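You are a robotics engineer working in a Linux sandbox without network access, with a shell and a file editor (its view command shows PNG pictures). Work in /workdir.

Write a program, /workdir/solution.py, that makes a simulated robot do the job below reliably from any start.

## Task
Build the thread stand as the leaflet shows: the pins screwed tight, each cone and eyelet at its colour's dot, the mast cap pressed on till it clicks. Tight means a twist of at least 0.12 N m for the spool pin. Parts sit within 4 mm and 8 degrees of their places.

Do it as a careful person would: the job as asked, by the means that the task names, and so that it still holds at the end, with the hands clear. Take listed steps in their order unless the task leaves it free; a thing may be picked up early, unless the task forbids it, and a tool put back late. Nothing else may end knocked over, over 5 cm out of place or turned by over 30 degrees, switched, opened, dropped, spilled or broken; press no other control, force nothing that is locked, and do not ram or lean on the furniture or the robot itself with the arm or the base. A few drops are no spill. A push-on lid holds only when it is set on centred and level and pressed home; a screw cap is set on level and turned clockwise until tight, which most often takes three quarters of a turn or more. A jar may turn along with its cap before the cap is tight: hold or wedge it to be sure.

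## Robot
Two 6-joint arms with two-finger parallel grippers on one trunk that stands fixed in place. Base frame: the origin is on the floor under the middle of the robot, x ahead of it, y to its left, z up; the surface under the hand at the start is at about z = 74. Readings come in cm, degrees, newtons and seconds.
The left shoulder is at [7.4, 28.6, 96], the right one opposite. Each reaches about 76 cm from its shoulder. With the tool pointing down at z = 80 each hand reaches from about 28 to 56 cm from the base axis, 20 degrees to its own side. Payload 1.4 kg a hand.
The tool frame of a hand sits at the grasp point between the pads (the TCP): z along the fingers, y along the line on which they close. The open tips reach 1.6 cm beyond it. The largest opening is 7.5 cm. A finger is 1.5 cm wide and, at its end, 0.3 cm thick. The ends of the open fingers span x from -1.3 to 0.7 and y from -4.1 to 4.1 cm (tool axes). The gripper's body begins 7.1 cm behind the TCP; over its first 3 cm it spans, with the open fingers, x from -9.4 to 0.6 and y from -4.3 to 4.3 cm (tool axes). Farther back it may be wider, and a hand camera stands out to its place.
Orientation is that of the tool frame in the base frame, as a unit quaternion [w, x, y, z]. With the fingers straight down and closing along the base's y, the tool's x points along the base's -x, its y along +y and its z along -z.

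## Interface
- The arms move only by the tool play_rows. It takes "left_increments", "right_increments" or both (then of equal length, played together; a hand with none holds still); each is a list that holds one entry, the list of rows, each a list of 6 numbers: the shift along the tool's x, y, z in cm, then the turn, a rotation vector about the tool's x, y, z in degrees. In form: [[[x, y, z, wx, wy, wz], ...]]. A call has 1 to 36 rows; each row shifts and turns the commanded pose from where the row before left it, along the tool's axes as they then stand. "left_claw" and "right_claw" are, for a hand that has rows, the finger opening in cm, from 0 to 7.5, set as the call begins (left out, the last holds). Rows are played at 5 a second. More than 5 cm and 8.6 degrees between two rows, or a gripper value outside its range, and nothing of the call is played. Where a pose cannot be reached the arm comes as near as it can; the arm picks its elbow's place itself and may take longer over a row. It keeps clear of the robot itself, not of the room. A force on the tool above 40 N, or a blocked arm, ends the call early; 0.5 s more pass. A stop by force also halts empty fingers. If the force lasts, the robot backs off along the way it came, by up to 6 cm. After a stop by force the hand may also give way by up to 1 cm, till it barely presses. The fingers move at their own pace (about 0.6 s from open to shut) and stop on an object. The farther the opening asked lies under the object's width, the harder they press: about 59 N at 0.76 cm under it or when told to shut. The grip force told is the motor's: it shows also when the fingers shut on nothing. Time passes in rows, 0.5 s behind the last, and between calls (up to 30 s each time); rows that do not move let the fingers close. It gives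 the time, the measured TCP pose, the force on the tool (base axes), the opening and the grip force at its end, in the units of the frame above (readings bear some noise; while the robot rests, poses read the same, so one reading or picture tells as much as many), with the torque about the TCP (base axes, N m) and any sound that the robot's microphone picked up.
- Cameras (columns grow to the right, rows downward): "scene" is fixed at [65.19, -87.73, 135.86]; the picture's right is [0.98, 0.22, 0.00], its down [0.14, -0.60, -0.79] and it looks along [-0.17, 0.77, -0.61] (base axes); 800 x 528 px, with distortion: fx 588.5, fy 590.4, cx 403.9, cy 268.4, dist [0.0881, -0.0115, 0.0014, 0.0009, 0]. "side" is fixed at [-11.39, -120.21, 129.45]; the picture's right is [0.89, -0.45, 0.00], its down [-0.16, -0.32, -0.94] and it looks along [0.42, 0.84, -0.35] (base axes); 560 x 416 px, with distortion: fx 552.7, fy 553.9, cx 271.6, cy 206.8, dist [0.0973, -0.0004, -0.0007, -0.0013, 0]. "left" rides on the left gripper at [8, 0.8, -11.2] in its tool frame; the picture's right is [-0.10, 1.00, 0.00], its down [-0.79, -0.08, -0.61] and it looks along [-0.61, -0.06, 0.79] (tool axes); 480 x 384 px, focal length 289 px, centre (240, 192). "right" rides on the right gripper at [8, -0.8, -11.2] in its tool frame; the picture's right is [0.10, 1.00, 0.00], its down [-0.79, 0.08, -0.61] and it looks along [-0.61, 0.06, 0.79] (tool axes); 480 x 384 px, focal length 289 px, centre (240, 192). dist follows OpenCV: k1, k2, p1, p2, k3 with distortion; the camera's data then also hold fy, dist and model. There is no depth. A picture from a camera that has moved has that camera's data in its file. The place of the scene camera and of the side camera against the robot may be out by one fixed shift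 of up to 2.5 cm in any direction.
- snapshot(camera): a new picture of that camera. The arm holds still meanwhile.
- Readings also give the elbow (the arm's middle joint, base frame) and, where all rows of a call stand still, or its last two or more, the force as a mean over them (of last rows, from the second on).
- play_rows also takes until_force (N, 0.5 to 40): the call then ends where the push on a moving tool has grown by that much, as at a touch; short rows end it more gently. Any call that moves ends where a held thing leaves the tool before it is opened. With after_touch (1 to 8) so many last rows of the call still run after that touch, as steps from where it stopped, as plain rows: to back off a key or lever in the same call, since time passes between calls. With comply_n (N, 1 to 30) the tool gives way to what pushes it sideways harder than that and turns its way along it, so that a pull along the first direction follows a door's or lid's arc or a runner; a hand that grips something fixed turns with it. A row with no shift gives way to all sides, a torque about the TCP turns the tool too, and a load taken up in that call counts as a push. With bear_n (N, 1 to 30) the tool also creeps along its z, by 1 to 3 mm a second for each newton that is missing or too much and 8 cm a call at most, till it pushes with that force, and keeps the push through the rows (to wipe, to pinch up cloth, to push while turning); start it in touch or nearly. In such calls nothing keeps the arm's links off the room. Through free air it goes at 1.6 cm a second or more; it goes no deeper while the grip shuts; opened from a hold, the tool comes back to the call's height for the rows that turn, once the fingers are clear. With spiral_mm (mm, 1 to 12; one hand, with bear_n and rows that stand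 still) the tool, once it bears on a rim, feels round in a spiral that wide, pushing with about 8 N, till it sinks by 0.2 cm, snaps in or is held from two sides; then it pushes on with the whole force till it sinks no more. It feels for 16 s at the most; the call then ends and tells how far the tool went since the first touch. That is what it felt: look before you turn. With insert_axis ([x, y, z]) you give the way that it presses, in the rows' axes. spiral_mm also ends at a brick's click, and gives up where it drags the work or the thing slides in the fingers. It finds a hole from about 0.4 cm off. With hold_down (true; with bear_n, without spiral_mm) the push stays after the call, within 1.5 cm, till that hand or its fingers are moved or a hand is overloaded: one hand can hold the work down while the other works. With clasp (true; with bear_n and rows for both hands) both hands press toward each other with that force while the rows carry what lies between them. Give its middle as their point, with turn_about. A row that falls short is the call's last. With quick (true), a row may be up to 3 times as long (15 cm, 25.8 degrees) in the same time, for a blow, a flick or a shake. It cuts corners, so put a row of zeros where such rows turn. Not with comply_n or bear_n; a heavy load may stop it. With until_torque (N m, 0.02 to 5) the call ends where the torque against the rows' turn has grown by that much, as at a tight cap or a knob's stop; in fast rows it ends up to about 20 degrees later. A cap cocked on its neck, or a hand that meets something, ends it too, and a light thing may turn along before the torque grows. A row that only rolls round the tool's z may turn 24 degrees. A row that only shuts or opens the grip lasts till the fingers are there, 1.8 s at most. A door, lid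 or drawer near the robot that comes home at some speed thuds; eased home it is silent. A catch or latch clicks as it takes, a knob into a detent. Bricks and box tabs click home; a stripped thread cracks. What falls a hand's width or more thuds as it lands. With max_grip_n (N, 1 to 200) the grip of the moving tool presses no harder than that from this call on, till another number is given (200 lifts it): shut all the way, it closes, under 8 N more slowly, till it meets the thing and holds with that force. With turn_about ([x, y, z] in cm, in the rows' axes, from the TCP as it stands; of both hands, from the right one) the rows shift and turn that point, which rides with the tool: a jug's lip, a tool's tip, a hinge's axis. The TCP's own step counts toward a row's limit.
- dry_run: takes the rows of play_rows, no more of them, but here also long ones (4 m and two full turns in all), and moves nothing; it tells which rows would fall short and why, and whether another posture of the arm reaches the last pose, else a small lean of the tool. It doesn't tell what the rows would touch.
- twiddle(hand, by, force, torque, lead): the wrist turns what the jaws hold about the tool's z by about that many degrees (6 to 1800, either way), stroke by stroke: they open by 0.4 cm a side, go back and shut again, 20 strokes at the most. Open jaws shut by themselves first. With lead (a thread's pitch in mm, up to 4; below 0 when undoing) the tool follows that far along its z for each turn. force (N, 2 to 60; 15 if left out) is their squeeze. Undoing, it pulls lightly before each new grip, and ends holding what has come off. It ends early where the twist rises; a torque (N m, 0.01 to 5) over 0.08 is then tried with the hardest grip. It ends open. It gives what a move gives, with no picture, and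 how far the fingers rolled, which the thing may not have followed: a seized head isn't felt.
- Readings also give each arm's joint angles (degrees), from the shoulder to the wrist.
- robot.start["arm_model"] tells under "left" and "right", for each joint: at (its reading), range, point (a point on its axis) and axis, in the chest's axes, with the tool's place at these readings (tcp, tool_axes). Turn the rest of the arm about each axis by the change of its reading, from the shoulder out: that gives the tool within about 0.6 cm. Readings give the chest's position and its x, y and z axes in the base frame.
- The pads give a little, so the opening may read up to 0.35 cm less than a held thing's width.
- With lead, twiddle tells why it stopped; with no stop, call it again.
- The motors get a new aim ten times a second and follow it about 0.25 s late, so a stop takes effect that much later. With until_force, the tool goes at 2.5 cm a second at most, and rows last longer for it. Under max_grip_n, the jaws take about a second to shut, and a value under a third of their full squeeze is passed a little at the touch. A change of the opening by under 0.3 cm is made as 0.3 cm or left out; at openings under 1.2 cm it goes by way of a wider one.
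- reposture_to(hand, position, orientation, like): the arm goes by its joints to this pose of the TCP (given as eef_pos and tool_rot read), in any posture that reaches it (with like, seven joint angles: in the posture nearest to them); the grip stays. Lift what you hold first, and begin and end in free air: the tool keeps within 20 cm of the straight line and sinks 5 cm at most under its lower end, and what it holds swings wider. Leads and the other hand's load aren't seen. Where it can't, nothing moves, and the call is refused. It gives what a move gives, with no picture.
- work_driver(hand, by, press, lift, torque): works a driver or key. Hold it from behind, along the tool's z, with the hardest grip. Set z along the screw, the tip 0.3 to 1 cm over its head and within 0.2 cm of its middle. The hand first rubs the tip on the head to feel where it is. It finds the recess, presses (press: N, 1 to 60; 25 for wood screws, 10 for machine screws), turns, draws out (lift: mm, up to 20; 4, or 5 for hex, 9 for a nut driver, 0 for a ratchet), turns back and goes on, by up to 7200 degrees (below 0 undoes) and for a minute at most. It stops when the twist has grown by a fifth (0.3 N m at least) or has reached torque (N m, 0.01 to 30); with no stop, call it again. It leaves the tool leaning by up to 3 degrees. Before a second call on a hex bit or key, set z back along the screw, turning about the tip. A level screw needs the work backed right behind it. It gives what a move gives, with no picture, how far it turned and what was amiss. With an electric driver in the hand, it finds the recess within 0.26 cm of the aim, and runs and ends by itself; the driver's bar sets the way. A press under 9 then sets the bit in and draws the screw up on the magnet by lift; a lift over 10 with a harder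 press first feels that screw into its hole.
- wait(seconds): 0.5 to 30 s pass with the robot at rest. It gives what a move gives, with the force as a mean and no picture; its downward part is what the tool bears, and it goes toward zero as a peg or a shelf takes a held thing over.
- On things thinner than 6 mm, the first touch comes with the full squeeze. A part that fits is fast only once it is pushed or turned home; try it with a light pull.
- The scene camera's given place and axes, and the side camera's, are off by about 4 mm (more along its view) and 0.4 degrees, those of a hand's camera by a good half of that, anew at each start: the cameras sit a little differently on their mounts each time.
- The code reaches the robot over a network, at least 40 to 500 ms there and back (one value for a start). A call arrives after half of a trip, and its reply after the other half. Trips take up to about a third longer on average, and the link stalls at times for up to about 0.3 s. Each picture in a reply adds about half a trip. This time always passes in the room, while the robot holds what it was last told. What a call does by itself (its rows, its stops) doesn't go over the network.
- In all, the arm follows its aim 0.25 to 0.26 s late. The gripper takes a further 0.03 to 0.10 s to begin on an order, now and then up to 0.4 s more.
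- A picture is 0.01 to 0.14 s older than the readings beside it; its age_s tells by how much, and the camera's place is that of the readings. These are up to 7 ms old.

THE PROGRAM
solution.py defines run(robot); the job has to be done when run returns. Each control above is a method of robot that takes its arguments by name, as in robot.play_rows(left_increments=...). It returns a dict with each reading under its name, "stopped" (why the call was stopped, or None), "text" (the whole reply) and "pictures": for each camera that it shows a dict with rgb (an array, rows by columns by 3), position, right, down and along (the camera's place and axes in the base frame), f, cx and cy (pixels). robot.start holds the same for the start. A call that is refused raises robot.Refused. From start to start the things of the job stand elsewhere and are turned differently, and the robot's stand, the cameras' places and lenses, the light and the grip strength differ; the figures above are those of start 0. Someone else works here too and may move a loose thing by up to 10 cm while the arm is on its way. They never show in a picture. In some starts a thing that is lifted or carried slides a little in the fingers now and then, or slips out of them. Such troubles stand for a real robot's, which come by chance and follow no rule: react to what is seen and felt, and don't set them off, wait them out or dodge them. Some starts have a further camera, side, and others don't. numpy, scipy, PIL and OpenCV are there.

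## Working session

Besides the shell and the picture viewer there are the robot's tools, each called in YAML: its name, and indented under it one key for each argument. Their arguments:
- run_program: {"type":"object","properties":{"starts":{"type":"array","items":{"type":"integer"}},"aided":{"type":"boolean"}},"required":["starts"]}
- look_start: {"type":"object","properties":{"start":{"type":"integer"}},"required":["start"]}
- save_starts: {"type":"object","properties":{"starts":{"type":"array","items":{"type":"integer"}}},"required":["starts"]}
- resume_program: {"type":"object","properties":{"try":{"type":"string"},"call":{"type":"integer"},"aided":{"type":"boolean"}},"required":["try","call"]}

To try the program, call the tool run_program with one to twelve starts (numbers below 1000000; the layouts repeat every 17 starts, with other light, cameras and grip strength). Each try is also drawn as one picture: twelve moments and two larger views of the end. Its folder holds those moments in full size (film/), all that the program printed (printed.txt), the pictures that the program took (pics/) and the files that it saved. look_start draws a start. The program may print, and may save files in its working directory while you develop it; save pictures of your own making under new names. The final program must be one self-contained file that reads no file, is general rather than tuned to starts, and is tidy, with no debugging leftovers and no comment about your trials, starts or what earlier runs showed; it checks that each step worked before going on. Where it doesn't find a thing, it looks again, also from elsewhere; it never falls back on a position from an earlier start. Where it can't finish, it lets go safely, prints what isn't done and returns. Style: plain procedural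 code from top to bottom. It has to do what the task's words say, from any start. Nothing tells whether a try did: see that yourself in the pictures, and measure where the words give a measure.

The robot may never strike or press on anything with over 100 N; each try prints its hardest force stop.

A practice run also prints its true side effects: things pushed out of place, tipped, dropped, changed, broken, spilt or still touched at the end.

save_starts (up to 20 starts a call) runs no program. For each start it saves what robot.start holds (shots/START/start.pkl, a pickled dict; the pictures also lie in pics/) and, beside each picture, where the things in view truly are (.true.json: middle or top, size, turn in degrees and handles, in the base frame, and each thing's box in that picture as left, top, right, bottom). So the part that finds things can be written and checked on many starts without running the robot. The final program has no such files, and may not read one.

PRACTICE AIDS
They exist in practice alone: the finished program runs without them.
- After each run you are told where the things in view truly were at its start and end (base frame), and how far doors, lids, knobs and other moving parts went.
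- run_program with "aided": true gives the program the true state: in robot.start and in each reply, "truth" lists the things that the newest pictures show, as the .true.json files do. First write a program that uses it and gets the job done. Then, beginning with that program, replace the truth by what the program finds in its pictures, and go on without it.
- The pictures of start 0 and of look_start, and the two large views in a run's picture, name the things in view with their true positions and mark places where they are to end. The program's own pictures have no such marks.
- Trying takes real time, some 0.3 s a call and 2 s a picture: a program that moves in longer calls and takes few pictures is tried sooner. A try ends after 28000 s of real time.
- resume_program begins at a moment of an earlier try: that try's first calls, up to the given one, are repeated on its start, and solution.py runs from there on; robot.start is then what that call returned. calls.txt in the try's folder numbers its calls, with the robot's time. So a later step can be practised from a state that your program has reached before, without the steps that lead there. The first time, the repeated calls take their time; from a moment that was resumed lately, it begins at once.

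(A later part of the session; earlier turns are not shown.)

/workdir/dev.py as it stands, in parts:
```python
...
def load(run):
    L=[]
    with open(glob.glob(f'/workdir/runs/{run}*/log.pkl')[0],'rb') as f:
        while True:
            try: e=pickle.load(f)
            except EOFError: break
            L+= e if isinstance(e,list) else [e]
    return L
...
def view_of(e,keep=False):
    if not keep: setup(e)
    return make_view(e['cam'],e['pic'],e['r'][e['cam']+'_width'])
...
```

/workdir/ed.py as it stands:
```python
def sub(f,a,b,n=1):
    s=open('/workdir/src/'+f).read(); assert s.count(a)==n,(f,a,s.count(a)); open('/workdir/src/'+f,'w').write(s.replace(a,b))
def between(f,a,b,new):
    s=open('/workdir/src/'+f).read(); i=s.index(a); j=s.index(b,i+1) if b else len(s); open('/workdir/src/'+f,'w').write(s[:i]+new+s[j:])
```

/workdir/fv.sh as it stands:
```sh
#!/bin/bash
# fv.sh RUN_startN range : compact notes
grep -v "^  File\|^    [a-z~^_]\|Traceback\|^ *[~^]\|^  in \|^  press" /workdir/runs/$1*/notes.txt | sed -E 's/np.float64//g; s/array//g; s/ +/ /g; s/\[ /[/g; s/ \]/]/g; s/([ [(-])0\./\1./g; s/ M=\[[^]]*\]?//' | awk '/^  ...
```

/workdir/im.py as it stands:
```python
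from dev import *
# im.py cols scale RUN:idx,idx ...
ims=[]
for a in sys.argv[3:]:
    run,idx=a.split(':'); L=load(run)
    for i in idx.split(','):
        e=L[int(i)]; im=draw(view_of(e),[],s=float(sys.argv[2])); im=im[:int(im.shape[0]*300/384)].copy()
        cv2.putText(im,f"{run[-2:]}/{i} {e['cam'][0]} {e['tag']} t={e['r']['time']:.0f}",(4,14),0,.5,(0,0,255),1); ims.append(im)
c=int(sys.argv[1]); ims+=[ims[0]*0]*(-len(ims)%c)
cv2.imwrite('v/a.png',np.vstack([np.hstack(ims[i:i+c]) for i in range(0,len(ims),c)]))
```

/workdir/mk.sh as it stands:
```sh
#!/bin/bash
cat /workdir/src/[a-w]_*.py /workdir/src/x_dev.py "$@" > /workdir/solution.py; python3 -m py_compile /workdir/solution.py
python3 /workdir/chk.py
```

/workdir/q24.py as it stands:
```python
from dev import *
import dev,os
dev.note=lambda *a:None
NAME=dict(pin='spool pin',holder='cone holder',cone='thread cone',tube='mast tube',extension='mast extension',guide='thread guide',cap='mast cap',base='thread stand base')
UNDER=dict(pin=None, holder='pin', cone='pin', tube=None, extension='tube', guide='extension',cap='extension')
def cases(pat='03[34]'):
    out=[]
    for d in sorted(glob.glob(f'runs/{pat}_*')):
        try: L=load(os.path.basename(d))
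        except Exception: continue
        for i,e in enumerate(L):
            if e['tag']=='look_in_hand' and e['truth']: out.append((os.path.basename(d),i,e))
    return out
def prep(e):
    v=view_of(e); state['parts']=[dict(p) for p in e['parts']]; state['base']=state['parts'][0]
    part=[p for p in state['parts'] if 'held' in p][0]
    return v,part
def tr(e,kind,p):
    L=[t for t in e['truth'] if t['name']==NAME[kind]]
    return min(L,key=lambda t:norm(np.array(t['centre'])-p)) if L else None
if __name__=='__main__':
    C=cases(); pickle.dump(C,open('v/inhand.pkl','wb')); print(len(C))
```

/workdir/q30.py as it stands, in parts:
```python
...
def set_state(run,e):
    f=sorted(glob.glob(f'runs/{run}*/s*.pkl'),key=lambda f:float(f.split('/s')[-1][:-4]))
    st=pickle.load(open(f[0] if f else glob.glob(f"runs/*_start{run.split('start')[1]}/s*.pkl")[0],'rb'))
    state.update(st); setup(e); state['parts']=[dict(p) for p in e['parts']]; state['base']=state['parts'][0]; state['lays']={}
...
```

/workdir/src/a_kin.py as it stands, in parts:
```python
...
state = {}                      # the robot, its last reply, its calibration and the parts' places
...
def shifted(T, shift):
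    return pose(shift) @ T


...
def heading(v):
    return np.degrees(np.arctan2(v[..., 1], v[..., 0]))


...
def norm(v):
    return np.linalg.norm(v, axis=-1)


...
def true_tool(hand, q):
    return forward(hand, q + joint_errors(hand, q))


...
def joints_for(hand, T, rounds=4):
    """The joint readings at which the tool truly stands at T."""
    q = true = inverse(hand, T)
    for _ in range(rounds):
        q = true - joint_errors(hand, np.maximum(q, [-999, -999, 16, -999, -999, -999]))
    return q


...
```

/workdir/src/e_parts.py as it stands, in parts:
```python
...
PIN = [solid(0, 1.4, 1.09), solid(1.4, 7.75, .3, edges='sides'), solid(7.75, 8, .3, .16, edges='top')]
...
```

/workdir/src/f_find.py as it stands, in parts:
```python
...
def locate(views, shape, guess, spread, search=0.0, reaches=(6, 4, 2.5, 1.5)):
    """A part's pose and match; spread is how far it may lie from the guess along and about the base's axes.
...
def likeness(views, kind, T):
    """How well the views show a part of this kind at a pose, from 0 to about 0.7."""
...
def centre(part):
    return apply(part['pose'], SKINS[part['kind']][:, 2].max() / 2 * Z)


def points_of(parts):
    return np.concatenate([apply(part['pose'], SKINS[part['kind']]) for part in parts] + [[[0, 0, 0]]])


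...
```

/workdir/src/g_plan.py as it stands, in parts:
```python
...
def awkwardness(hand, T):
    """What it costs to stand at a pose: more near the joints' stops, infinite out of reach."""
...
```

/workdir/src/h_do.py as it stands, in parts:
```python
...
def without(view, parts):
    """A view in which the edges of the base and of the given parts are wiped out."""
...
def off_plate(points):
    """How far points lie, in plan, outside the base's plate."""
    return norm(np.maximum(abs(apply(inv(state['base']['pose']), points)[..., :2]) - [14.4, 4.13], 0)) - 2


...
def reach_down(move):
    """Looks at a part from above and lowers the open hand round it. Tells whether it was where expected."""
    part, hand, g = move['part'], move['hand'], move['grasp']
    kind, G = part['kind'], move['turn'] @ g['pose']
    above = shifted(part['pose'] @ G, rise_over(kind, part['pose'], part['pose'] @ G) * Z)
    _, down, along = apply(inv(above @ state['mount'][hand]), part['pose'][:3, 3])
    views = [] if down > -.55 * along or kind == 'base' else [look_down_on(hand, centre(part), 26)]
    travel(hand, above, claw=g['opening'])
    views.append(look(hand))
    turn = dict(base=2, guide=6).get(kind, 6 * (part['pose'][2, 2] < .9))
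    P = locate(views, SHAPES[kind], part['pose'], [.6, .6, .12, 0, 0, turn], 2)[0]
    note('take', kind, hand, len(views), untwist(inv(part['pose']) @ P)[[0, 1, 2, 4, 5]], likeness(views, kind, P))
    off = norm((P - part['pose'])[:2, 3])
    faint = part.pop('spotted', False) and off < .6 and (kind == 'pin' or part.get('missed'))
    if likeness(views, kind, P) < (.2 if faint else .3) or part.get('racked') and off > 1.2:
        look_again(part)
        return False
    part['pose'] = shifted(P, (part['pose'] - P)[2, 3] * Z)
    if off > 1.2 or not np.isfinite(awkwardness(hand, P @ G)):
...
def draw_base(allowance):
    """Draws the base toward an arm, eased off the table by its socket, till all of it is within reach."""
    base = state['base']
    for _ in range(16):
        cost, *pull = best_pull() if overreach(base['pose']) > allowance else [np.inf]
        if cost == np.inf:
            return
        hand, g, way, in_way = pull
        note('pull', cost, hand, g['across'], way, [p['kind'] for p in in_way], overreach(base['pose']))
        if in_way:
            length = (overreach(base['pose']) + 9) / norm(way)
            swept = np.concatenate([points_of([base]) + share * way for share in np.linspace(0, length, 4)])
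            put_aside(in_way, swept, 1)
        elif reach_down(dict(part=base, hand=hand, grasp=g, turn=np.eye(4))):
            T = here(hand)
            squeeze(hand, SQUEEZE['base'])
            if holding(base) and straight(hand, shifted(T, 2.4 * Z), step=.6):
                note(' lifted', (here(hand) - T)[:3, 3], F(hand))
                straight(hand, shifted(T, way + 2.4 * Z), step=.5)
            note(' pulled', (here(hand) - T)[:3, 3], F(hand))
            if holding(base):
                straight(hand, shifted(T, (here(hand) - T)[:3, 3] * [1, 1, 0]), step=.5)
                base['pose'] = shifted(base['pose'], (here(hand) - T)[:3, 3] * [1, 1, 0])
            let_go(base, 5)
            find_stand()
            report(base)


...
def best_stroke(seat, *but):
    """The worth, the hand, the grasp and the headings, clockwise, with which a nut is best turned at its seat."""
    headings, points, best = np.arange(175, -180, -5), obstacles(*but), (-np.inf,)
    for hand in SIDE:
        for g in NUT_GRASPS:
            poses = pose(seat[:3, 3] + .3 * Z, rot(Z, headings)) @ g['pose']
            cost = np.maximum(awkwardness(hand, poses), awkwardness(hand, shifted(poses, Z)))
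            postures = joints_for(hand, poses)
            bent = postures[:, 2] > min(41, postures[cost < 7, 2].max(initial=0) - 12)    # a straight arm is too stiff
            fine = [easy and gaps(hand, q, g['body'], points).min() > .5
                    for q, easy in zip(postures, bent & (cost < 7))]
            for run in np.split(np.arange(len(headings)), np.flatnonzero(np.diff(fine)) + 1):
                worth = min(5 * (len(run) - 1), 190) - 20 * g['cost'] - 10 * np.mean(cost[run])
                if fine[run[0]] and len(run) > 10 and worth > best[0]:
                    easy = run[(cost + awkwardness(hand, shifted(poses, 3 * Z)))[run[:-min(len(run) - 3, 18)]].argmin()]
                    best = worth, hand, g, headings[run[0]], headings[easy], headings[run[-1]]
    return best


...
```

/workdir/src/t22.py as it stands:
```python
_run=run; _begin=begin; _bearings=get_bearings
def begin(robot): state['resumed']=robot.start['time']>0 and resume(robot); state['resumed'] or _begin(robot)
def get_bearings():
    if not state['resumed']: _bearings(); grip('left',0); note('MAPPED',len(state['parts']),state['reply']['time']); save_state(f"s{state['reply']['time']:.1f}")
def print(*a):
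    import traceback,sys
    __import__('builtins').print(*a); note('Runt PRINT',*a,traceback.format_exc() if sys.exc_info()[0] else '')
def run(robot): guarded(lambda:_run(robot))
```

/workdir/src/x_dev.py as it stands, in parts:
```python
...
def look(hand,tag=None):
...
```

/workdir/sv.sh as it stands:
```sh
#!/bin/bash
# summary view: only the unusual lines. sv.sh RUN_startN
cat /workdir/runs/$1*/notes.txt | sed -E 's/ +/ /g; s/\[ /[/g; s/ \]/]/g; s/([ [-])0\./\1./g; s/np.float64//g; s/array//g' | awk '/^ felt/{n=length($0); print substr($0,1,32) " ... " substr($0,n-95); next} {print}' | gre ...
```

View /workdir/runs/053_start123/film.png

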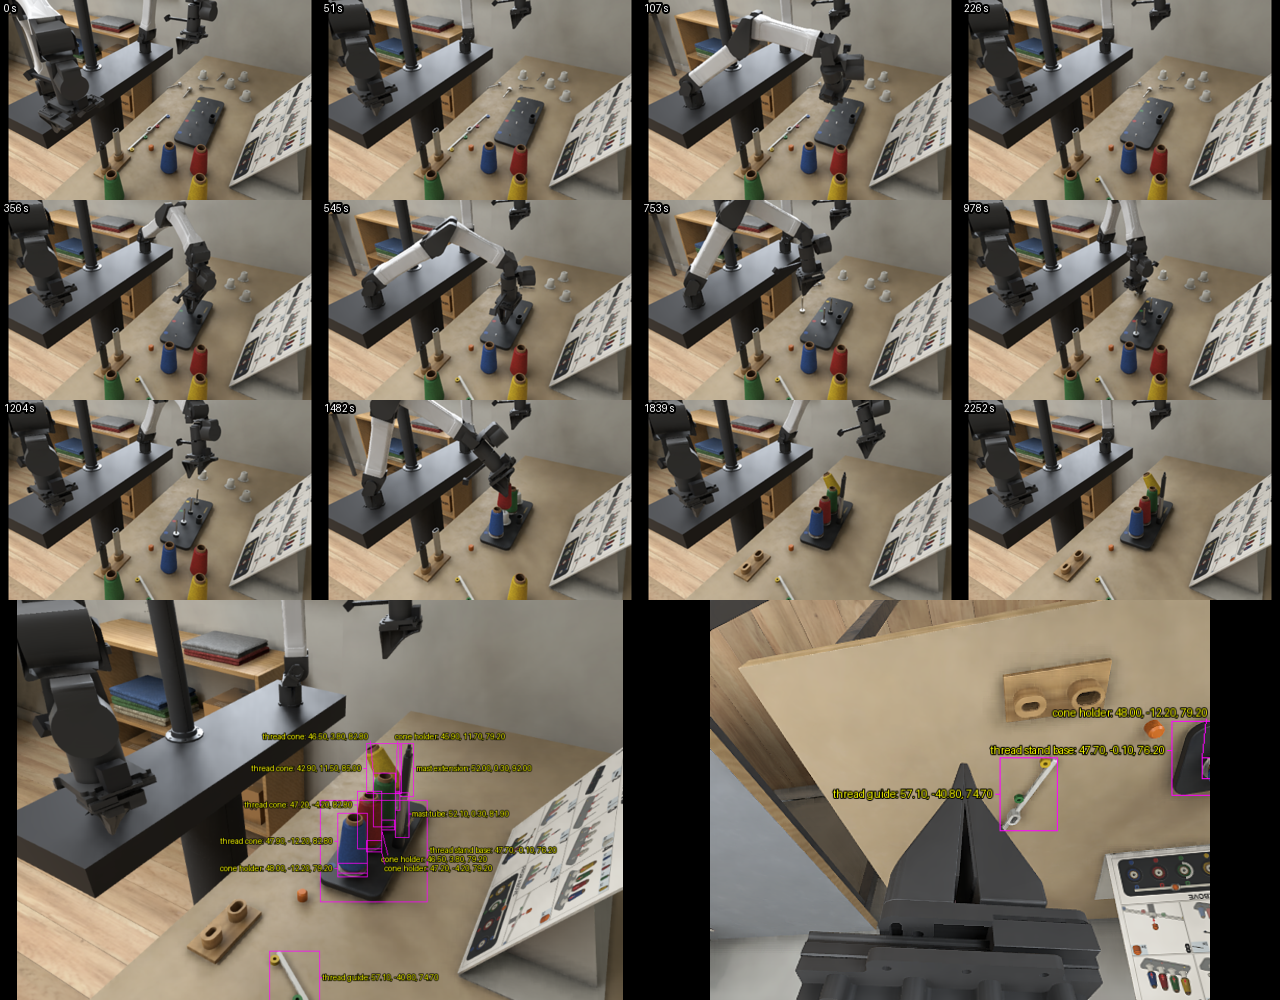

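```bash
cd /workdir && sed -n 214,258p runs/053_start123/notes.txt | sed -E 's/ +/ /g; s/np.float64//g' | cut -c1-140; python3 - <<'E'
from q24 import *
L=load('053_start123')
for i,e in enumerate(L):
    t=e['r']['time']
    if 1540<t<1660: print(i,e['cam'],e['tag'],round(t,1),np.round(e['r'][e['cam']+'_eef_pos']), 'L',np.round(e['r']['left_eef_pos']))
E
```

```text
 held [ 0.21 0.05 -0.11 0.16 0.29 -0.11] 0.92
 target [-0.36 -0.06 0.09] 0.86 [-0.36 -0.06 0.09] 0.00
DONE cone t=1548.5 real=1822 None
 sits [-0.03 -0.01 0.03 0.03] 0.79
 in cone 0.79 0.88 -0.04
 in cone 0.87 0.84 -0.00
 in cone 1.00 0.78 -0.03
 in cone 0.67 0.80 -0.01
move 6.89 True [ 36. -31. 81.] [52. 0. 76.] 25
 [93 reach_down t=1564]
take tube right 2 [ 0.08 -0.07 -0.06 0. -0. ] 0.49
 down [ 0.05 -0.07 -0.06] F=[-1 0 2] M=[0.0, 0.09, 0.03] w=4.23 g=0
 [94 look_in_hand t=1578]
 held [-0.04 0.02 0.15 -0.43 -0.72 0.29] 0.66
 target [-0.08 -0.12 -0.01] 0.76 [-0.06 -0.12 -0.01] 0.80
DONE tube t=1589.8 real=1883 None
 sits [-0.18 -0.09 -0.01 0.21] 0.79
 in tube 0.78 0.77 -0.06
 in cone 1.00 0.87 -0.01
 in cone 0.95 0.83 -0.00
 in cone 1.00 0.77 -0.03
 in cone 1.00 0.84 -0.02
move 4.11 True [ 36. -38. 81.] [52. 0. 86.] 45
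 [97 reach_down t=1604]
take extension right 2 [ 0.11 -0.02 -0.07 0. -0. ] 0.58
 down [-0.01 0.07 0.03] F=[0 1 2] M=[0.02, 0.05, 0.03] w=4.17 g=0
 [98 look_in_hand t=1618]
 held [ 0.03 0.03 0.23 -0.27 -0.65 0.15] 0.80
 target [-0.04 -0.13 -0. ] 0.81 [-0.05 -0.13 -0.02] 0.70
DONE extension t=1631.2 real=1949 None
 sits [-0.07 -0.23 -0.03 -0. ] 0.64
 in extension 0.82 0.89 0.08
 in cone 1.00 0.06 -0.02
 sits [-0.02 0.02 0.01 -0.2 ] 0.71
 in cone 0.90 0.16 -0.12
 sits [-0.11 -0.03 -0.02 -0.06] 0.72
 in cone 0.72 0.12 -0.02
 sits [ 0.13 0.02 0.05 -0.13] 0.71
 in cone 0.98 0.26 -0.10
MISSING cone yellow
spot cone [([44.0, 11.7, 82.5], 0.9, 0.29), ([51.0, 6.9, 78.0], -0.1, 0.03), ([54.4, 0.9, 76.4], -0.1, 0.0)]
 in holder 1.00 0.45 0.08
 in cone 0.93 0.90 0.00
 in cone 0.67 0.87 -0.02
 in cone 0.32 0.91 -0.02
91 right watch 1551.5 [35.  2. 93.] L [27. 44. 99.]
92 right watch 1562.7 [ 35. -31.  94.] L [27. 44. 99.]
93 right reach_down 1564.2 [ 35. -31.  91.] L [27. 44. 99.]
94 right look_in_hand 1577.7 [52.  1. 89.] L [27. 44. 99.]
95 right watch 1592.8 [39. -3. 93.] L [27. 43. 99.]
96 right watch 1601.3 [ 35. -37.  94.] L [27. 43. 99.]
97 right reach_down 1603.5 [ 35. -38.  91.] L [27. 43. 99.]
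98 right look_in_hand 1618.2 [52.  1. 96.] L [27. 43. 99.]
99 right watch 1634.0 [ 41.  -3. 103.] L [27. 43. 99.]
100 right watch 1637.6 [35.  2. 93.] L [27. 43. 99.]
101 right watch 1640.5 [39. -4. 93.] L [27. 43. 99.]
102 right watch 1644.8 [34.  9. 93.] L [27. 43. 99.]
103 left watch 1656.0 [ 39.  18. 102.] L [ 39.  18. 102.]
104 left watch 1658.4 [ 38.   9. 102.] L [ 38.   9. 102.]
```

```bash
cd /workdir && python3 im.py 3 0.8 053_start123:95,98,99,100,103,104; sed -n 258,270p runs/053_start123/notes.txt | cut -c1-150; grep -n "^spot" runs/053_start123/notes.txt | cut -c1-150 | tail -9
```

```text
  in cone 0.32 0.91 -0.02
  in cone 0.67 0.79 -0.02
move 0.52 True [44. 12. 82.] [46. 12. 77.] 45
   [106 reach_down t=1668]
take cone left 2 [ 0.68 -1.05  0.4  -0.    0.  ] 0.28
spot cone [([43.9, 11.5, 82.4], 0.9, 0.16), ([51.0, 6.7, 78.0], -0.1, 0.03), ([44.0, 8.5, 78.0], -0.1, 0.02)]
spot cone [([44.0, 11.6, 82.4], 0.9, 0.23), ([53.5, 5.5, 81.1], 1.0, 0.0), ([57.9, -12.5, 78.0], -0.1, 0.0)]
move 0.53 True [44. 12. 82.] [46. 12. 77.] 45
   [126 reach_down t=1753]
take cone left 2 [ 0.65 -1.04  0.42 -0.   -0.  ] 0.28
spot cone [([44.1, 11.5, 82.3], 0.9, 0.1), ([50.5, 17.8, 76.4], -0.1, 0.0), ([39.7, 12.7, 76.4], -0.1, 0.0)]
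spot cone [([44.1, 11.6, 82.3], 0.9, 0.15), ([49.5, 12.6, 78.0], -0.1, 0.01), ([20.4, 27.6, 76.4], -0.1, 0.0)]
spot cone [([43.9, 11.6, 82.4], 0.9, 0.14), ([45.3, 14.9, 78.0], -0.1, 0.02), ([59.2, -16.5, 77.2], -0.3, 0.0)]
268:spot cone [([44.1, 11.5, 82.3], 0.9, 0.1), ([50.5, 17.8, 76.4], -0.1, 0.0), ([39.7, 12.7, 76.4], -0.1, 0.0)]
269:spot cone [([44.1, 11.6, 82.3], 0.9, 0.15), ([49.5, 12.6, 78.0], -0.1, 0.01), ([20.4, 27.6, 76.4], -0.1, 0.0)]
270:spot cone [([43.9, 11.6, 82.4], 0.9, 0.14), ([45.3, 14.9, 78.0], -0.1, 0.02), ([59.2, -16.5, 77.2], -0.3, 0.0)]
308:spot cone [([44.0, 11.5, 82.4], 0.9, 0.06), ([51.0, 6.8, 78.0], -0.1, 0.04), ([50.6, 17.8, 76.4], -0.1, 0.0)]
309:spot cone [([44.0, 11.5, 82.3], 0.9, 0.08), ([51.7, 6.5, 78.0], -0.1, 0.01), ([20.9, 27.4, 76.4], -0.1, 0.0)]
310:spot cone [([43.9, 11.5, 82.4], 0.9, 0.08), ([20.9, 27.4, 76.4], -0.1, 0.0), ([20.6, 26.7, 76.4], -0.1, 0.0)]
348:spot cone [([50.9, 6.8, 78.0], -0.1, 0.04), ([44.0, 11.5, 82.4], 0.9, 0.04), ([42.5, 11.4, 78.0], -0.1, 0.01)]
349:spot cone [([44.0, 11.6, 82.4], 0.9, 0.05), ([20.4, 27.6, 76.4], -0.1, 0.0), ([20.9, 26.8, 76.4], -0.1, 0.0)]
350:spot cone [([44.0, 11.6, 82.4], 0.9, 0.05), ([20.4, 27.6, 76.4], -0.1, 0.0), ([20.4, -25.5, 76.4], -0.1, 0.0)]
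```

View /workdir/v/a.png

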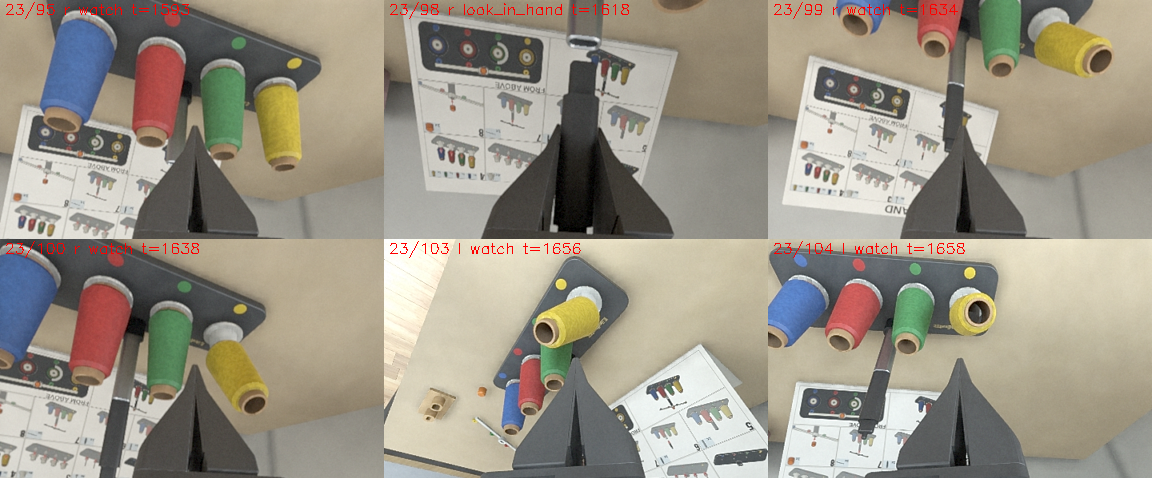

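```bash
cd /workdir && G="^(DONE|spot|stand|aside|pull| pulled|DROP|Runt|move|MISS| !!)" ./sv.sh 053_start122 | grep -v "^move" | cut -c1-130 | head -42; echo; grep -n -B8 -A22 "Runt PRINT Held" runs/053_start119/notes.txt | grep -v "\^\^\|~~" | cut -c1-130 | head -36
```

```text
pull 16.73 right 3.25 [-5.11 -4.78 -.] ['cone', 'cone'] 12.50
aside cone 5.02 [61.89 -26.95 79.5] [48.5 -45. 74.]
pull 14.73 right 3.25 [-5.11 -4.78 -.] ['cone'] 12.50
aside cone 7.52 [70.48 -26.22 79.5] [39.5 -45. 74.]
pull 12.73 right 3.25 [-5.11 -4.78 -.] [] 12.50
 pulled [-6.17 -4.52 .59] F=[15 9 -14] M=[-.41, .14, -.17] w=3.31 g=57
stand [([-.08, .24, -.16, -.24, .02, .1], .79), ([-.06, .18, -.05, -.04, -.05, .16], .81)]
DONE base t=236.3 real=375 None
pull 4.29 right 3.25 [-6.5 -2.61 -.] ['guide', 'cone', 'pin'] 5.00
aside guide 7.48 [43.12 -.72 74.7] [53. -36. 74.]
pull 2.29 right 3.25 [-6.5 -2.61 -.] ['cone', 'pin'] 5.00
aside cone 6.25 [50.49 -17.16 79.5] [57.5 31.5 74.]
pull .29 right 3.25 [-6.5 -2.61 -.] ['pin'] 5.00
aside pin 11.69 [49.06 11.85 74.78] [56.83 19.03 75.25]
pull .29 right 3.25 [-6.5 -2.61 -.] ['pin'] 5.00
aside pin 11.71 [50.67 10.8 74.78] [56.83 19.03 75.25]
pull .29 right 3.25 [-6.5 -2.61 -.] ['pin'] 5.00
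aside pin 11.76 [49.92 10.51 74.78] [56.83 19.03 75.25]
pull .29 right 3.25 [-6.5 -2.61 -.] ['pin'] 5.00
aside pin 11.69 [49.51 11.67 74.78] [56.83 19.03 75.25]
pull .29 right 3.25 [-6.5 -2.61 -.] ['pin'] 5.00
aside pin 11.70 [50.77 10.96 74.78] [56.83 19.03 75.25]
pull .29 right 3.25 [-6.5 -2.61 -.] ['pin'] 5.00
aside pin 11.75 [50.03 10.6 74.78] [56.83 19.03 75.25]
DROPPED pin [53.35 8.15 75.26] F=[0 0 2] M=[.01, .06, -.01] w=2.09 g=35
spot pin [([49.2, 11.9, 74.8], -.1, .4), ([50.6, 9.6, 75.6], -.3, .17), ([61.4, .3, 76.4], -.1, .16)]
pull .29 right 3.25 [-6.5 -2.61 -.] ['pin'] 5.00
aside pin 11.70 [49.2 11.9 74.78] [56.83 19.03 75.25]
pull .29 right 3.25 [-6.5 -2.61 -.] ['pin'] 5.00
aside pin 11.70 [50.56 10.86 74.78] [56.83 19.03 75.25]
pull .29 right 3.25 [-6.5 -2.61 -.] ['pin'] 5.00
aside pin 13.86 [51.79 10.11 74.78] [56.83 19.03 75.25]
DROPPED pin [54.63 7.38 75.24] F=[-2 1 4] M=[.07, .04, .02] w=2.09 g=34
spot pin [([49.2, 12.0, 74.8], -.1, .42), ([49.0, 12.0, 74.8], -.1, .18), ([61.5, .3, 76.4], -.1, .16)]
pull .29 right 3.25 [-6.5 -2.61 -.] ['pin'] 5.00
aside pin 11.69 [49.23 11.97 74.78] [56.83 19.03 75.25]
pull .29 right 3.25 [-6.5 -2.61 -.] ['pin'] 5.00
aside pin 11.70 [50.71 10.99 74.78] [56.83 19.03 75.25]
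DONE pin t=712.3 real=828 None
DONE pin t=1085.0 real=1204 None
stand [([.13, .06, -.05, -.06, -.01, -.24], .88), ([.24, .05, -.16, -.17, .05, -.57], .85)]
DONE pin t=1463.2 real=1602 None

51- set [-0.01  0.04 -0.13] F=[-1  0  3] M=[-0.07, 0.06, 0.03] w=3.63 g=29
52-aside pin 12.06 [40.82 14.07 74.78] [40.17 43.97 75.25]
53-   [53 reach_down t=564]
54-take pin left 1 [ 0.03 -0.01 -0.01  0.2  -0.02] 0.67
55- down [ 0.07 -0.08 -0.03] F=[0 0 1] M=[0.05, 0.03, -0.04] w=2.53 g=0
56-   [54 look_in_hand t=576]
57- held [ 0.2   0.    0.3   0.1  11.86  0.24] 0.80
58- set [ 0.04 -0.07 -0.  ] F=[ 0 -1  3] M=[-0.04, 0.14, -0.05] w=0.46 g=36
59:Runt PRINT Held up: there is no room to work Traceback (most recent call last):
60-  File "solution.py", line 2081, in run
61-    build()
63-  File "solution.py", line 2056, in build
64-    put_on(*job)
66-  File "solution.py", line 1878, in put_on
67-    move = fetch(parts, seat, rise, hold)
68-  File "solution.py", line 1600, in fetch
69-    seek(doubtful.pop()) if doubtful else clear_round([parts[0], dict(parts[0], pose=seat)])
71-  File "solution.py", line 1591, in clear_round
72-    put_aside([p for p in near if apart(p, parts).min() < 12], points_of(parts)[:-1], 12)
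74-  File "solution.py", line 1585, in put_aside
75-    raise RuntimeError('there is no room to work')
76-RuntimeError: there is no room to work
77-
78-stand [([-0.19, -0.07, -0.0, -0.11, 0.16, -0.28], 0.91), ([-0.15, -0.0, -0.02, 0.07, 0.04, -0.13], 0.94)]
79-stroke right 10.00 140 50 -90
80-move 20.80 False [52. 13. 75.] [44.  0. 74.] 66
81-   [57 reach_down t=605]
```

```bash
cd /workdir && cat q33.py; sed -n 60,112p src/e_parts.py
```

```text
from q30 import *
def last(run):
    f=sorted(glob.glob(f'runs/{run}/s*.pkl'),key=lambda f:float(f.split('/s')[-1][:-4])); st=pickle.load(open(f[-1],'rb')); state.update(st); state['base']=state['parts'][0]; state['lays']={}
if __name__=='__main__':
  for run in sorted(glob.glob('runs/04[68]_start*'))+sorted(glob.glob('runs/038_start*')):
    run=run[5:]; last(run); B=state['base']['pose']; s=apply(B,SOCKET); out=f"{run[-3:]} yaw {heading(B[:,0]):5.0f} r {min(radius(h,s) for h in SIDE):.1f} "
    h=min(SIDE,key=lambda h:radius(h,s)); u=rot(Z,bearing(h,s))[:,0]; D=np.arange(-4,12.1,.5)
    for k in('tube','extension','guide','cap'):
        c=hold_costs(k,B@pose(SEATS[k][0]),np.outer(D,u),ENTRIES[k][1])
        if k=='cap': c=c[:,[g['cost']<2 for _,g in holds_of(k)]]
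        c=c.min((1,2)); out+=f" {k[:3]} {c[8]:5.1f} room {D[np.isfinite(c)].max(initial=-9):4.1f}"
    print(out)

RACK = [box(-6.2, 6.2, -2.6, 2.6, 0, .8)] + [solid(.8, 3, 1.25, a=.5, at=(x, 0)) for x in (-3.2, 3.2)]
IN_RACK = dict(tube=pose((-3.2, 0, .78)), extension=pose((3.2, 0, .78)))
FULL_RACK = RACK + posed(TUBE, IN_RACK['tube']) + posed(EXTENSION, IN_RACK['extension'])
SHAPES = dict(base=BASE, pin=PIN, holder=HOLDER, cone=CONE, tube=TUBE, extension=EXTENSION,
              guide=GUIDE, cap=CAP, rack=RACK, full_rack=FULL_RACK)
SKINS = {kind: skin(shape) for kind, shape in SHAPES.items()}
LOOKS = dict(holder=['white'], cone=COLOURS, extension=['dark'], cap=['orange'])
# The tilts at which a part can rest, and the turns about its axis that leave it the same.
TILTS = dict(pin=[0, 97], holder=[0, 107.3, 180], cone=[0, 94.8], cap=[0, 90, 180], tube=[90, 0],
             extension=[90, 0], guide=[0])
ROUND = range(0, 360, 15)
SPINS = dict(base=[0], pin=ROUND, holder=ROUND, cone=ROUND, tube=[0, 180], extension=[0, 180],
             guide=[0], cap=ROUND)
MOVABLE = ('pin', 'holder', 'cone', 'guide', 'cap')
SQUEEZE = dict(base=200, pin=38, holder=30, cone=20, tube=45, extension=45, guide=45, cap=200)

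# The mast's pieces are best held so that the hand's camera sees their foot: not beyond a steepest tilt.
NUT_GRASPS = [grasp(.8 + t / 130, 0, t, 1, 2.15, t / 15) for t in (0, 10, 20, 30, 40)]
GRASPS = dict(
    base=[grasp(3.1 + t / 200, a, t, .7, (2.3, 3.25)[a % 180 > 0], abs(t - 20) / 40, SOCKET[:2])
          for a in range(0, 360, 90) for t in range(0, 61, 5)],
    pin=NUT_GRASPS + [grasp(5.9, 0, 66, 1.1, .6, 2), grasp(4.8, 0, -52, 1.3, .6, 2.5), grasp(4.8, 0, -60, 1.2, .6, 2.5)]
    + [grasp(6, 0, t, .6, .6, 3) for t in (20, 45)]
    + [grasp(h, 0, t + a, .8 + t / 130, w, cost) for a in (97, -97) for h, w, cost, tilts in
       ((3.6, .6, 2, (0, 20, 40)), (2.8, .6, 4, (-25, 30, 47)), (.7, 2.15, 5, (10, 30, 45))) for t in tilts],
    holder=[grasp(2.6, 0, t, .4, 3.5, abs(t - 25) / 40) for t in range(-5, 56, 10)]
    + [grasp(3.5, 0, 60, depth, 3.4, cost) for depth, cost in ((1, 3), (1.7, 12))]
    + [grasp(2.8, 0, t, .4, 3.5, 2) for t in (75, 107, 135, 165, 180, 195, -107, -75, -60)],
    cone=[grasp(8, 0, t, -.4, 4.4, abs(t - 45) / 40) for t in range(5, 76, 10)]
    + [grasp(6, 0, t, -.4, 4.8, 2) for t in (95, 120, -95, -70, -50)],
    tube=[grasp(h, a, t, .3, w, cost + abs(t - 35) / 40 + 3 * (t > steepest))
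          for h, steepest in ((11, 25), (8.5, 35), (6.5, 45))
          for a, w, cost in ((0, 1.4, 0), (90, 2.4, 1)) for t in range(5, 76, 10)]
    + [grasp(9, 90, t, 1.1, 2.4, 3) for t in (60, 90, 120, -90, -60)],
    extension=[grasp(h, a, t, 0, w, cost + abs(t - 45) / 40 + 3 * (t > steepest))
               for h, steepest in ((7.5, 35), (5.7, 55))
               for a, w, cost in ((0, 1.4, 0), (90, 2.4, 1)) for t in range(5, 76, 10)]
    + [grasp(7, 90, t, 1.1, 2.4, 3) for t in (60, 90, 120, -90, -60)],
    guide=[grasp(.75 + abs(t) / 150, a, t, 1, 1.84, abs(t - 20) / 40) for a in (0, 180) for t in range(-10, 46, 10)]
    + [grasp(1.12 + t / 160, a, t, 1, 2.8, 1 + abs(t - 35) / 40) for a in (90, 270) for t in (15, 25, 35, 40, 45)],
    cap=[grasp(.8 + t / 150, 0, t, 1, 1.84, abs(t - 20) / 40) for t in range(0, 46, 5)]
    + [grasp(h, 0, t, 1.2, 1.84, 2) for h, t in ((1.1, 50), (1.2, -40), (.7, 140), (.7, -130), (.9, 90), (.9, -90))])

# Where on the base the parts belong, in the leaflet's order.
SEATS = dict(pin=STUDS, holder=STUDS + 1.4 * Z, cone=STUDS + 1.7 * Z, tube=[(0, 4.4, 1.6)],
             extension=[(0, 4.4, 11.7)], guide=[(0, 4.4, 22.1)], cap=[(0, 4.4, 23.5)])
# For each kind: the height over its seat at which it meets its partner, from which it is lined up,
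# and at which to feel whether it goes on.
ENTRIES = dict(pin=(.9, 3, ()), holder=(6.6, 7.8, (5.6, 4.5, 3.4, 2.3, 1.1, -.2)),
               cone=(6.3, 7.5, (5.2, 3.1, 1.5, -.2)), tube=(2.8, 4, (1.9, -.2)),
               extension=(2.4, 3.6, (1.5, -.3)), guide=(2.2, 3.3, (1.4, .6, -.3)), cap=(.8, 2, (-.1,)))
SLIDES_FROM = dict(holder=4.5, cone=3.1)        # from here on these find their seats by their own weight
```

```bash
cd /workdir && ./fv.sh 053_start122 1,200 | sed -n 30,58p | cut -c1-120; G="^(DONE|stand|aside|pull| pulled|Runt|MISS| !!)" ./sv.sh 053_start122 | sed -n 38,70p | cut -c1-110
```

```text
[46] take cone left 2 [.15 -.04 -.15 -. .] .60
 down [.01 . .12] F=[0 0 2] w=6.23 g=0
[47]  held [-.04 . -.01 -.36 .48 .23] .88
 set [-.33 .01 -.06] F=[1 1 1] w=4.61 g=17
pull .29 right 3.25 [-6.5 -2.61 -.] ['pin'] 5.00
aside pin 11.69 [49.06 11.85 74.78] [56.83 19.03 75.25]
[48] take pin left 1 [-.72 -.23 -1.86 5.2 -.64] .38
pull .29 right 3.25 [-6.5 -2.61 -.] ['pin'] 5.00
aside pin 11.71 [50.67 10.8 74.78] [56.83 19.03 75.25]
[49] take pin left 1 [1.62 .06 .51 -13.76 1.69] .47
pull .29 right 3.25 [-6.5 -2.61 -.] ['pin'] 5.00
aside pin 11.76 [49.92 10.51 74.78] [56.83 19.03 75.25]
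[50] take pin left 1 [-1.02 .13 1.23 9.55 -1.17] .53
pull .29 right 3.25 [-6.5 -2.61 -.] ['pin'] 5.00
aside pin 11.69 [49.51 11.67 74.78] [56.83 19.03 75.25]
[51] take pin left 1 [-.67 -.17 -1.39 4.82 -.59] .37
pull .29 right 3.25 [-6.5 -2.61 -.] ['pin'] 5.00
aside pin 11.70 [50.77 10.96 74.78] [56.83 19.03 75.25]
[52] take pin left 1 [1.6 .05 .46 -12.74 1.56] .45
pull .29 right 3.25 [-6.5 -2.61 -.] ['pin'] 5.00
aside pin 11.75 [50.03 10.6 74.78] [56.83 19.03 75.25]
[53] take pin left 1 [-1.15 -.01 -.13 10.38 -1.27] .46
 down [-.05 -.16 .03] F=[0 1 2] w=2.41 g=0
DROPPED pin [53.35 8.15 75.26] F=[0 0 2] w=2.09 g=35
spot pin [([49.2, 11.9, 74.8], -.1, .4), ([50.6, 9.6, 75.6], -.3, .17), ([61.4, .3, 76.4], -.1, .16)]
pull .29 right 3.25 [-6.5 -2.61 -.] ['pin'] 5.00
aside pin 11.70 [49.2 11.9 74.78] [56.83 19.03 75.25]
[56] take pin left 1 [-.43 -.21 -1.68 3.29 -.4] .33
pull .29 right 3.25 [-6.5 -2.61 -.] ['pin'] 5.00
DONE pin t=1463.2 real=1602 None
stand [([-.06, -.02, -.03, -.06, -.0, .05], .86), ([-.1, .08, -.17, -.14, .03, -.11], .82)]
DONE pin t=1818.7 real=1957 None
DONE holder t=1862.1 real=2006 None
DONE holder t=1905.1 real=2056 None
DONE holder t=1954.2 real=2116 None
DONE holder t=2022.0 real=2185 None
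DONE cone t=2073.8 real=2237 None
DONE cone t=2124.5 real=2291 None
DONE cone t=2165.1 real=2331 None
DONE cone t=2239.0 real=2395 None
DONE tube t=2279.7 real=2456 None
DONE extension t=2318.9 real=2512 None
Runt PRINT Held up: there is no room to work Traceback (most recent call last):
RuntimeError: there is no room to work
stand [([-.01, -.1, .11, .64, .14, .2], .73), ([.02, .07, -.05, .59, -.23, -.22], .77)]
Runt PRINT Held up: there is no room to work Traceback (most recent call last):
RuntimeError: there is no room to work
stand [([.04, -.11, .06, .63, .11, .23], .74), ([-.03, .07, -.14, .52, -.17, -.2], .78)]
Runt PRINT Held up: there is no room to work Traceback (most recent call last):
RuntimeError: there is no room to work
Runt PRINT Not done: 1 x guide, 1 x cap 
```

```bash
cd /workdir && ./fv.sh 053_start119 1,200 | sed -n 1,58p | grep -v "^ down\|held\|^ set\|^ on\|^ turn" | cut -c1-130
```

```text
fingers [np.float32(.99), np.float32(.97)] sightings [.84 .81 .91 .95 .91 .85 .82 .86 .83 .88 .79 .76 .85 .89 .89 .9 .98 .87 .92]
MAPPED 18 138.90
pull -.45 right 3.25 [-5.22 -2.22 -.] ['pin'] 3.17
aside pin 12.64 [42.6 -7.76 74.78] [61.33 32.53 75.25]
[34] take pin left 1 [-.11 -.01 .08 -.27 .03] .80
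pull -2.45 right 3.25 [-5.22 -2.22 -.] [] 3.17
[36] take base right 1 [-.02 -.07 -.09 . -.02] .65
 lifted [-.13 .15 1.05] F=[-10 -7 -16] w=3.3 g=59
 pulled [-5.01 -2.01 1.58] F=[11 6 -17] w=3.33 g=59
stand [([.68, .27, .03, .04, .02, 6.29], .95), ([.5, .15, -.02, -.08, .17, 6.06], .91)]
DONE base t=210.1 real=371 None
stroke right 40.00 85 65 -25
move 20.30 False [58. 32. 75.] [44. 4. 74.] 52
[39] take pin left 1 [-.02 -.01 -.2 -. -.07] .78
move 7.17 True [44. 4. 78.] [56. -1. 76.] 40
[42] take pin right 2 [-.59 -.46 -.07 . -.] .43
 target [.03 .11 -.15] .89 [.03 .11 -.15] .89
 pull [-.27 .13 .93] F=[5 2 -9] w=2.06 g=35
 felt 2090.00 [-.19 .06 .] [7, 3, 9, 9,  ... 0, 8, 6, 9, 8, 10, 9, 5, 11, 8, 9, 8, 7, 5, 7, 7, 10, 22, 35] F=[-8 -10 0] w=2.08 g=3
 sits [.1 .17 -.02 .87] .90
DONE pin t=508.5 real=657 None
stroke right 10.00 140 140 -90
spot pin [([35.7, 22.9, 74.8], -.1, .68), ([35.8, 23.0, 74.8], -.1, .25), ([23.8, 18.1, 74.8], -.1, .0)]
spot pin [([40.8, 14.1, 74.8], -.1, .6), ([40.6, 14.1, 74.8], -.1, .2), ([49.5, 2.2, 76.4], -.1, .11)]
spot pin [([52.2, 12.6, 74.8], -.1, .71), ([52.1, 13.1, 74.8], -.1, .25), ([52.4, 10.1, 74.8], -.1, .16)]
aside holder 4.70 [48.77 24.17 76.19] [48.5 36. 74.]
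[51] take holder left 1 [.06 .04 -.08 . .] .60
aside pin 12.06 [40.82 14.07 74.78] [40.17 43.97 75.25]
[53] take pin left 1 [.03 -.01 -.01 .2 -.02] .67
RuntimeError: there is no room to work

stand [([-.19, -.07, -.0, -.11, .16, -.28], .91), ([-.15, -.0, -.02, .07, .04, -.13], .94)]
stroke right 10.00 140 50 -90
move 20.80 False [52. 13. 75.] [44. . 74.] 66
[57] take pin left 1 [-.14 -.01 .04 .02 -.] .78
move 9.02 True [44. . 78.] [54. -9. 76.] 10
[59] take pin right 1 [.11 .02 -. -. .] .43
```

```bash
cd /workdir && cat im.py | head -30; python3 im.py 3 0.85 053_start122:48,49,50,53,54,55
```

```text
from dev import *
# im.py cols scale RUN:idx,idx ...
ims=[]
for a in sys.argv[3:]:
    run,idx=a.split(':'); L=load(run)
    for i in idx.split(','):
        e=L[int(i)]; im=draw(view_of(e),[],s=float(sys.argv[2])); im=im[:int(im.shape[0]*300/384)].copy()
        cv2.putText(im,f"{run[-2:]}/{i} {e['cam'][0]} {e['tag']} t={e['r']['time']:.0f}",(4,14),0,.5,(0,0,255),1); ims.append(im)
c=int(sys.argv[1]); ims+=[ims[0]*0]*(-len(ims)%c)
cv2.imwrite('v/a.png',np.vstack([np.hstack(ims[i:i+c]) for i in range(0,len(ims),c)]))
```

View /workdir/v/a.png

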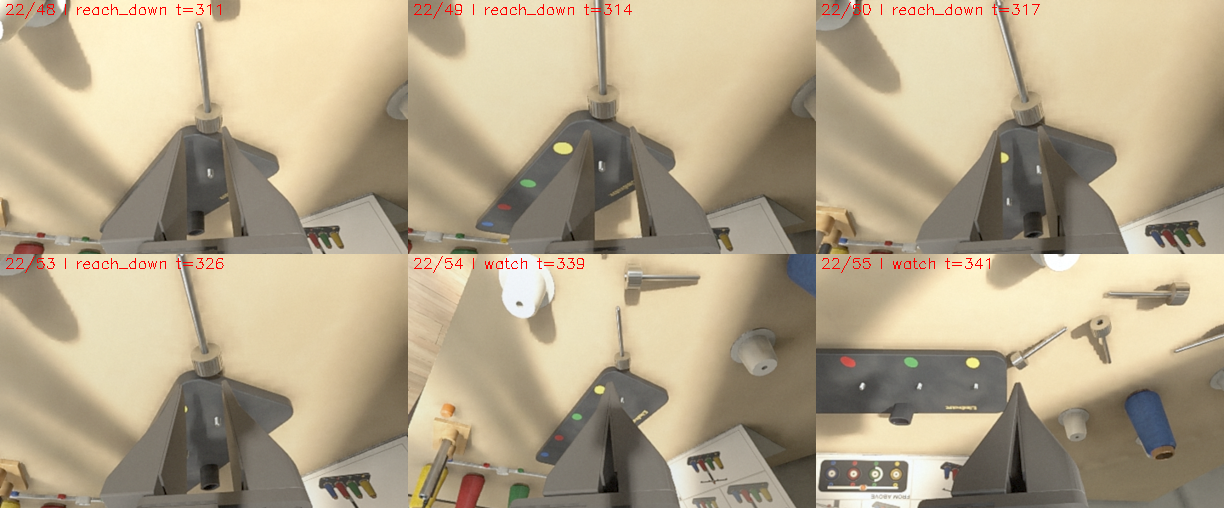

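```bash
cd /workdir && python3 - <<'E'
from ed import *
sub('h_do.py','''    views.append(look(hand))
    turn = dict''','''    views.append(look(hand))
    views = [without(view, []) for view in views] if kind == 'pin' else views
    turn = dict''')
sub('h_do.py','''    base = state['base']
    for _ in range(16):''','''    base = state['base']
    for _ in range(40):''')
sub('h_do.py','''                if fine[run[0]] and len(run) > 10 and worth > best[0]:
                    easy = run[(cost + awkwardness(hand, shifted(poses, 3 * Z)))[run[:-min(len(run) - 3, 18)]].argmin()]
                    best = worth, hand, g, headings[run[0]], headings[easy], headings[run[-1]]
''','''                starts = run[:max(3, len(run) - 18)]
                if fine[run[0]] and len(run) > 10 and worth > best[0] and entry[starts].min() < np.inf:
                    best = worth, hand, g, *headings[[run[0], starts[entry[starts].argmin()], run[-1]]]
''')
sub('h_do.py','''            postures = joints_for(hand, poses)
            bent =''','''            entry, postures = cost + awkwardness(hand, shifted(poses, 3 * Z)), joints_for(hand, poses)
            bent =''')
E
./mk.sh src/t22.py; cat q24.py | head -30; cat dev.py | head -40
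```

```text
undefined: {}
unused: []
from dev import *
import dev,os
dev.note=lambda *a:None
NAME=dict(pin='spool pin',holder='cone holder',cone='thread cone',tube='mast tube',extension='mast extension',guide='thread guide',cap='mast cap',base='thread stand base')
UNDER=dict(pin=None, holder='pin', cone='pin', tube=None, extension='tube', guide='extension',cap='extension')
def cases(pat='03[34]'):
    out=[]
    for d in sorted(glob.glob(f'runs/{pat}_*')):
        try: L=load(os.path.basename(d))
        except Exception: continue
        for i,e in enumerate(L):
            if e['tag']=='look_in_hand' and e['truth']: out.append((os.path.basename(d),i,e))
    return out
def prep(e):
    v=view_of(e); state['parts']=[dict(p) for p in e['parts']]; state['base']=state['parts'][0]
    part=[p for p in state['parts'] if 'held' in p][0]
    return v,part
def tr(e,kind,p):
    L=[t for t in e['truth'] if t['name']==NAME[kind]]
    return min(L,key=lambda t:norm(np.array(t['centre'])-p)) if L else None
if __name__=='__main__':
    C=cases(); pickle.dump(C,open('v/inhand.pkl','wb')); print(len(C))
import sys,pickle,glob
for f in sorted(glob.glob('/workdir/src/[a-w]_*.py')): exec(compile(open(f).read(),f,'exec'))
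np.set_printoptions(precision=2,suppress=True,linewidth=160)
from mont import mont
from scipy.spatial import cKDTree
def load(run):
    L=[]
    with open(glob.glob(f'/workdir/runs/{run}*/log.pkl')[0],'rb') as f:
        while True:
            try: e=pickle.load(f)
            except EOFError: break
            L+= e if isinstance(e,list) else [e]
    return L
def setup(e):
    state.update(reply=e['r'],mount=e['mount']); state['arm']={h:arm_model(h,e['error'][h]) for h in SIDE}
def view_of(e,keep=False):
    if not keep: setup(e)
    return make_view(e['cam'],e['pic'],e['r'][e['cam']+'_width'])
def draw(view,items,s=3,crop=None,gamma=0.7,gap=4.):
    im=(255*(view['rgb'][:,:,::-1]/255.)**gamma).astype(np.uint8); im=cv2.resize(im,None,fx=s,fy=s,interpolation=cv2.INTER_CUBIC)
    for k,(shape,C) in enumerate(items):
        P,uv,n,K=marks(view,shape,C,gap=gap)
        for u in uv: cv2.circle(im,tuple(np.round((u+.5)*s*16-8).astype(int)),int(5+3*s),[(255,0,255),(0,255,0),(255,255,0)][k%3],-1,cv2.LINE_AA,4)
    if crop: im=im[int(crop[1]*s):int(crop[3]*s),int(crop[0]*s):int(crop[2]*s)]
    return im
def around(view,C,p=(0,0,0),w=60,h=None):
    u=pixel(view,apply(C,p)); h=h or w; u=np.clip(u,[w,h],[480-w,384-h]); return (u[0]-w,u[1]-h,u[0]+w,u[1]+h)
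def shapefit(fn,g0,views,reaches=(4,3,2,1.5),gs=0.3,ps=(1,1,1,3,3,3)):
    """views: list of (view,C). returns params and refined C's"""
    g0=np.array(g0,float); ng=len(g0); x=np.r_[g0,np.zeros(6*len(views))]
    F=(lambda g,p:fn(g,p)) if fn.__code__.co_argcount==2 else (lambda g,p:fn(g))
    for reach in reaches:
        E=[]
        for j,(pic,C) in enumerate(views):
            P,uv,n,K=marks(pic,F(x[:ng],pic),C@twist(x[ng+6*j:][:6]),gap=2.)
            d,st=find_edges(pic,uv,n,reach); ok=st>0.03; E.append(((uv+d[:,None]*n)[ok],n[ok],np.minimum(st[ok]/.12,1),K[ok]))
        def one(g,d,j):
            pic,C=views[j]; p=dict(pic); p['mask']=np.zeros_like(pic['mask'])
            P,uv,n,K=marks(p,F(g,p),C@twist(d),gap=.7); e,ne,w,Ke=E[j]
            i=cKDTree(np.c_[uv,K*100]).query(np.c_[e,Ke*100])[1]; m=n[i]*np.sign((n[i]*ne).sum(1))[:,None]
```

```bash
cd /workdir && cat > q35.py <<'E'
from q30 import *
for run in sys.argv[1:]:
    L=load(run); n=0
    for i,e in enumerate(L):
        if e['tag']!='reach_down': continue
        set_state(run,e); v=view_of(e,True); p=true_tool(e['cam'],v['q'])[:3,3]
        part=min((q for q in state['parts'] if 'seat' not in q),key=lambda q:norm((centre(q)-p)[:2]))
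        if part['kind']!='pin': continue
        V=[view_of(L[i-1],True)] if L[i-1]['tag']=='watch' and 0 else []
        V.append(v); R=[]
        for W in (V,[without(x,[]) for x in V]):
            P=locate(W,PIN,part['pose'],[.6,.6,.12,0,0,6*(part['pose'][2,2]<.9)],2)[0]; R.append((centre(dict(part,pose=P)),heading(P[:,2]),likeness(W,'pin',P)))
        d=norm(R[0][0]-R[1][0]); n+=1
        if d>.1 or abs(R[0][2]-R[1][2])>.06: print(run[-3:],i,'off plate %.1f'%off_plate(points_of([part])[:-1]).min(),*[f'{c[:2]} {h:.0f} {l:.2f} |' for c,h,l in R])
    print(run,n)
E
python3 q35.py 053_start122 053_start119 053_start120 053_start125 048_start101 048_start106 2>&1 | head -40
```

```text
122 48 off plate 1.0 [50.67 10.8 ] 141 0.38 | [49.04 12.05] 136 0.51 |
122 49 off plate -0.6 [49.92 10.51] 127 0.47 | [49.02 11.98] 136 0.48 |
122 50 off plate -0.5 [49.51 11.67] 137 0.53 | [49.18 12.03] 136 0.52 |
122 51 off plate 0.6 [50.77 10.96] 142 0.37 | [49.21 12.11] 137 0.51 |
122 52 off plate -0.4 [50.03 10.6 ] 129 0.45 | [49.07 11.97] 136 0.48 |
122 53 off plate -0.6 [50.5  10.73] 139 0.46 | [49.07 11.95] 137 0.50 |
122 56 off plate 1.0 [50.56 10.86] 139 0.33 | [49.1  12.14] 137 0.48 |
122 57 off plate -0.6 [51.79 10.11] 145 0.43 | [49.08 12.  ] 137 0.50 |
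122 58 off plate -1.3 [51.63  9.91] 138 0.43 | [51.02 10.45] 138 0.05 |
122 61 off plate 1.0 [50.71 10.99] 142 0.36 | [49.17 12.16] 139 0.49 |
122 62 off plate -0.3 [50.16 10.61] 130 0.40 | [49.15 12.11] 139 0.51 |
122 63 off plate -0.7 [49.78 11.7 ] 139 0.49 | [49.29 12.14] 139 0.09 |
122 64 off plate 0.5 [49.26 12.25] 139 0.43 | [49.19 12.31] 139 0.09 |
053_start122 22
053_start119 11
053_start120 8
053_start125 10
048_start101 11
048_start106 10
```

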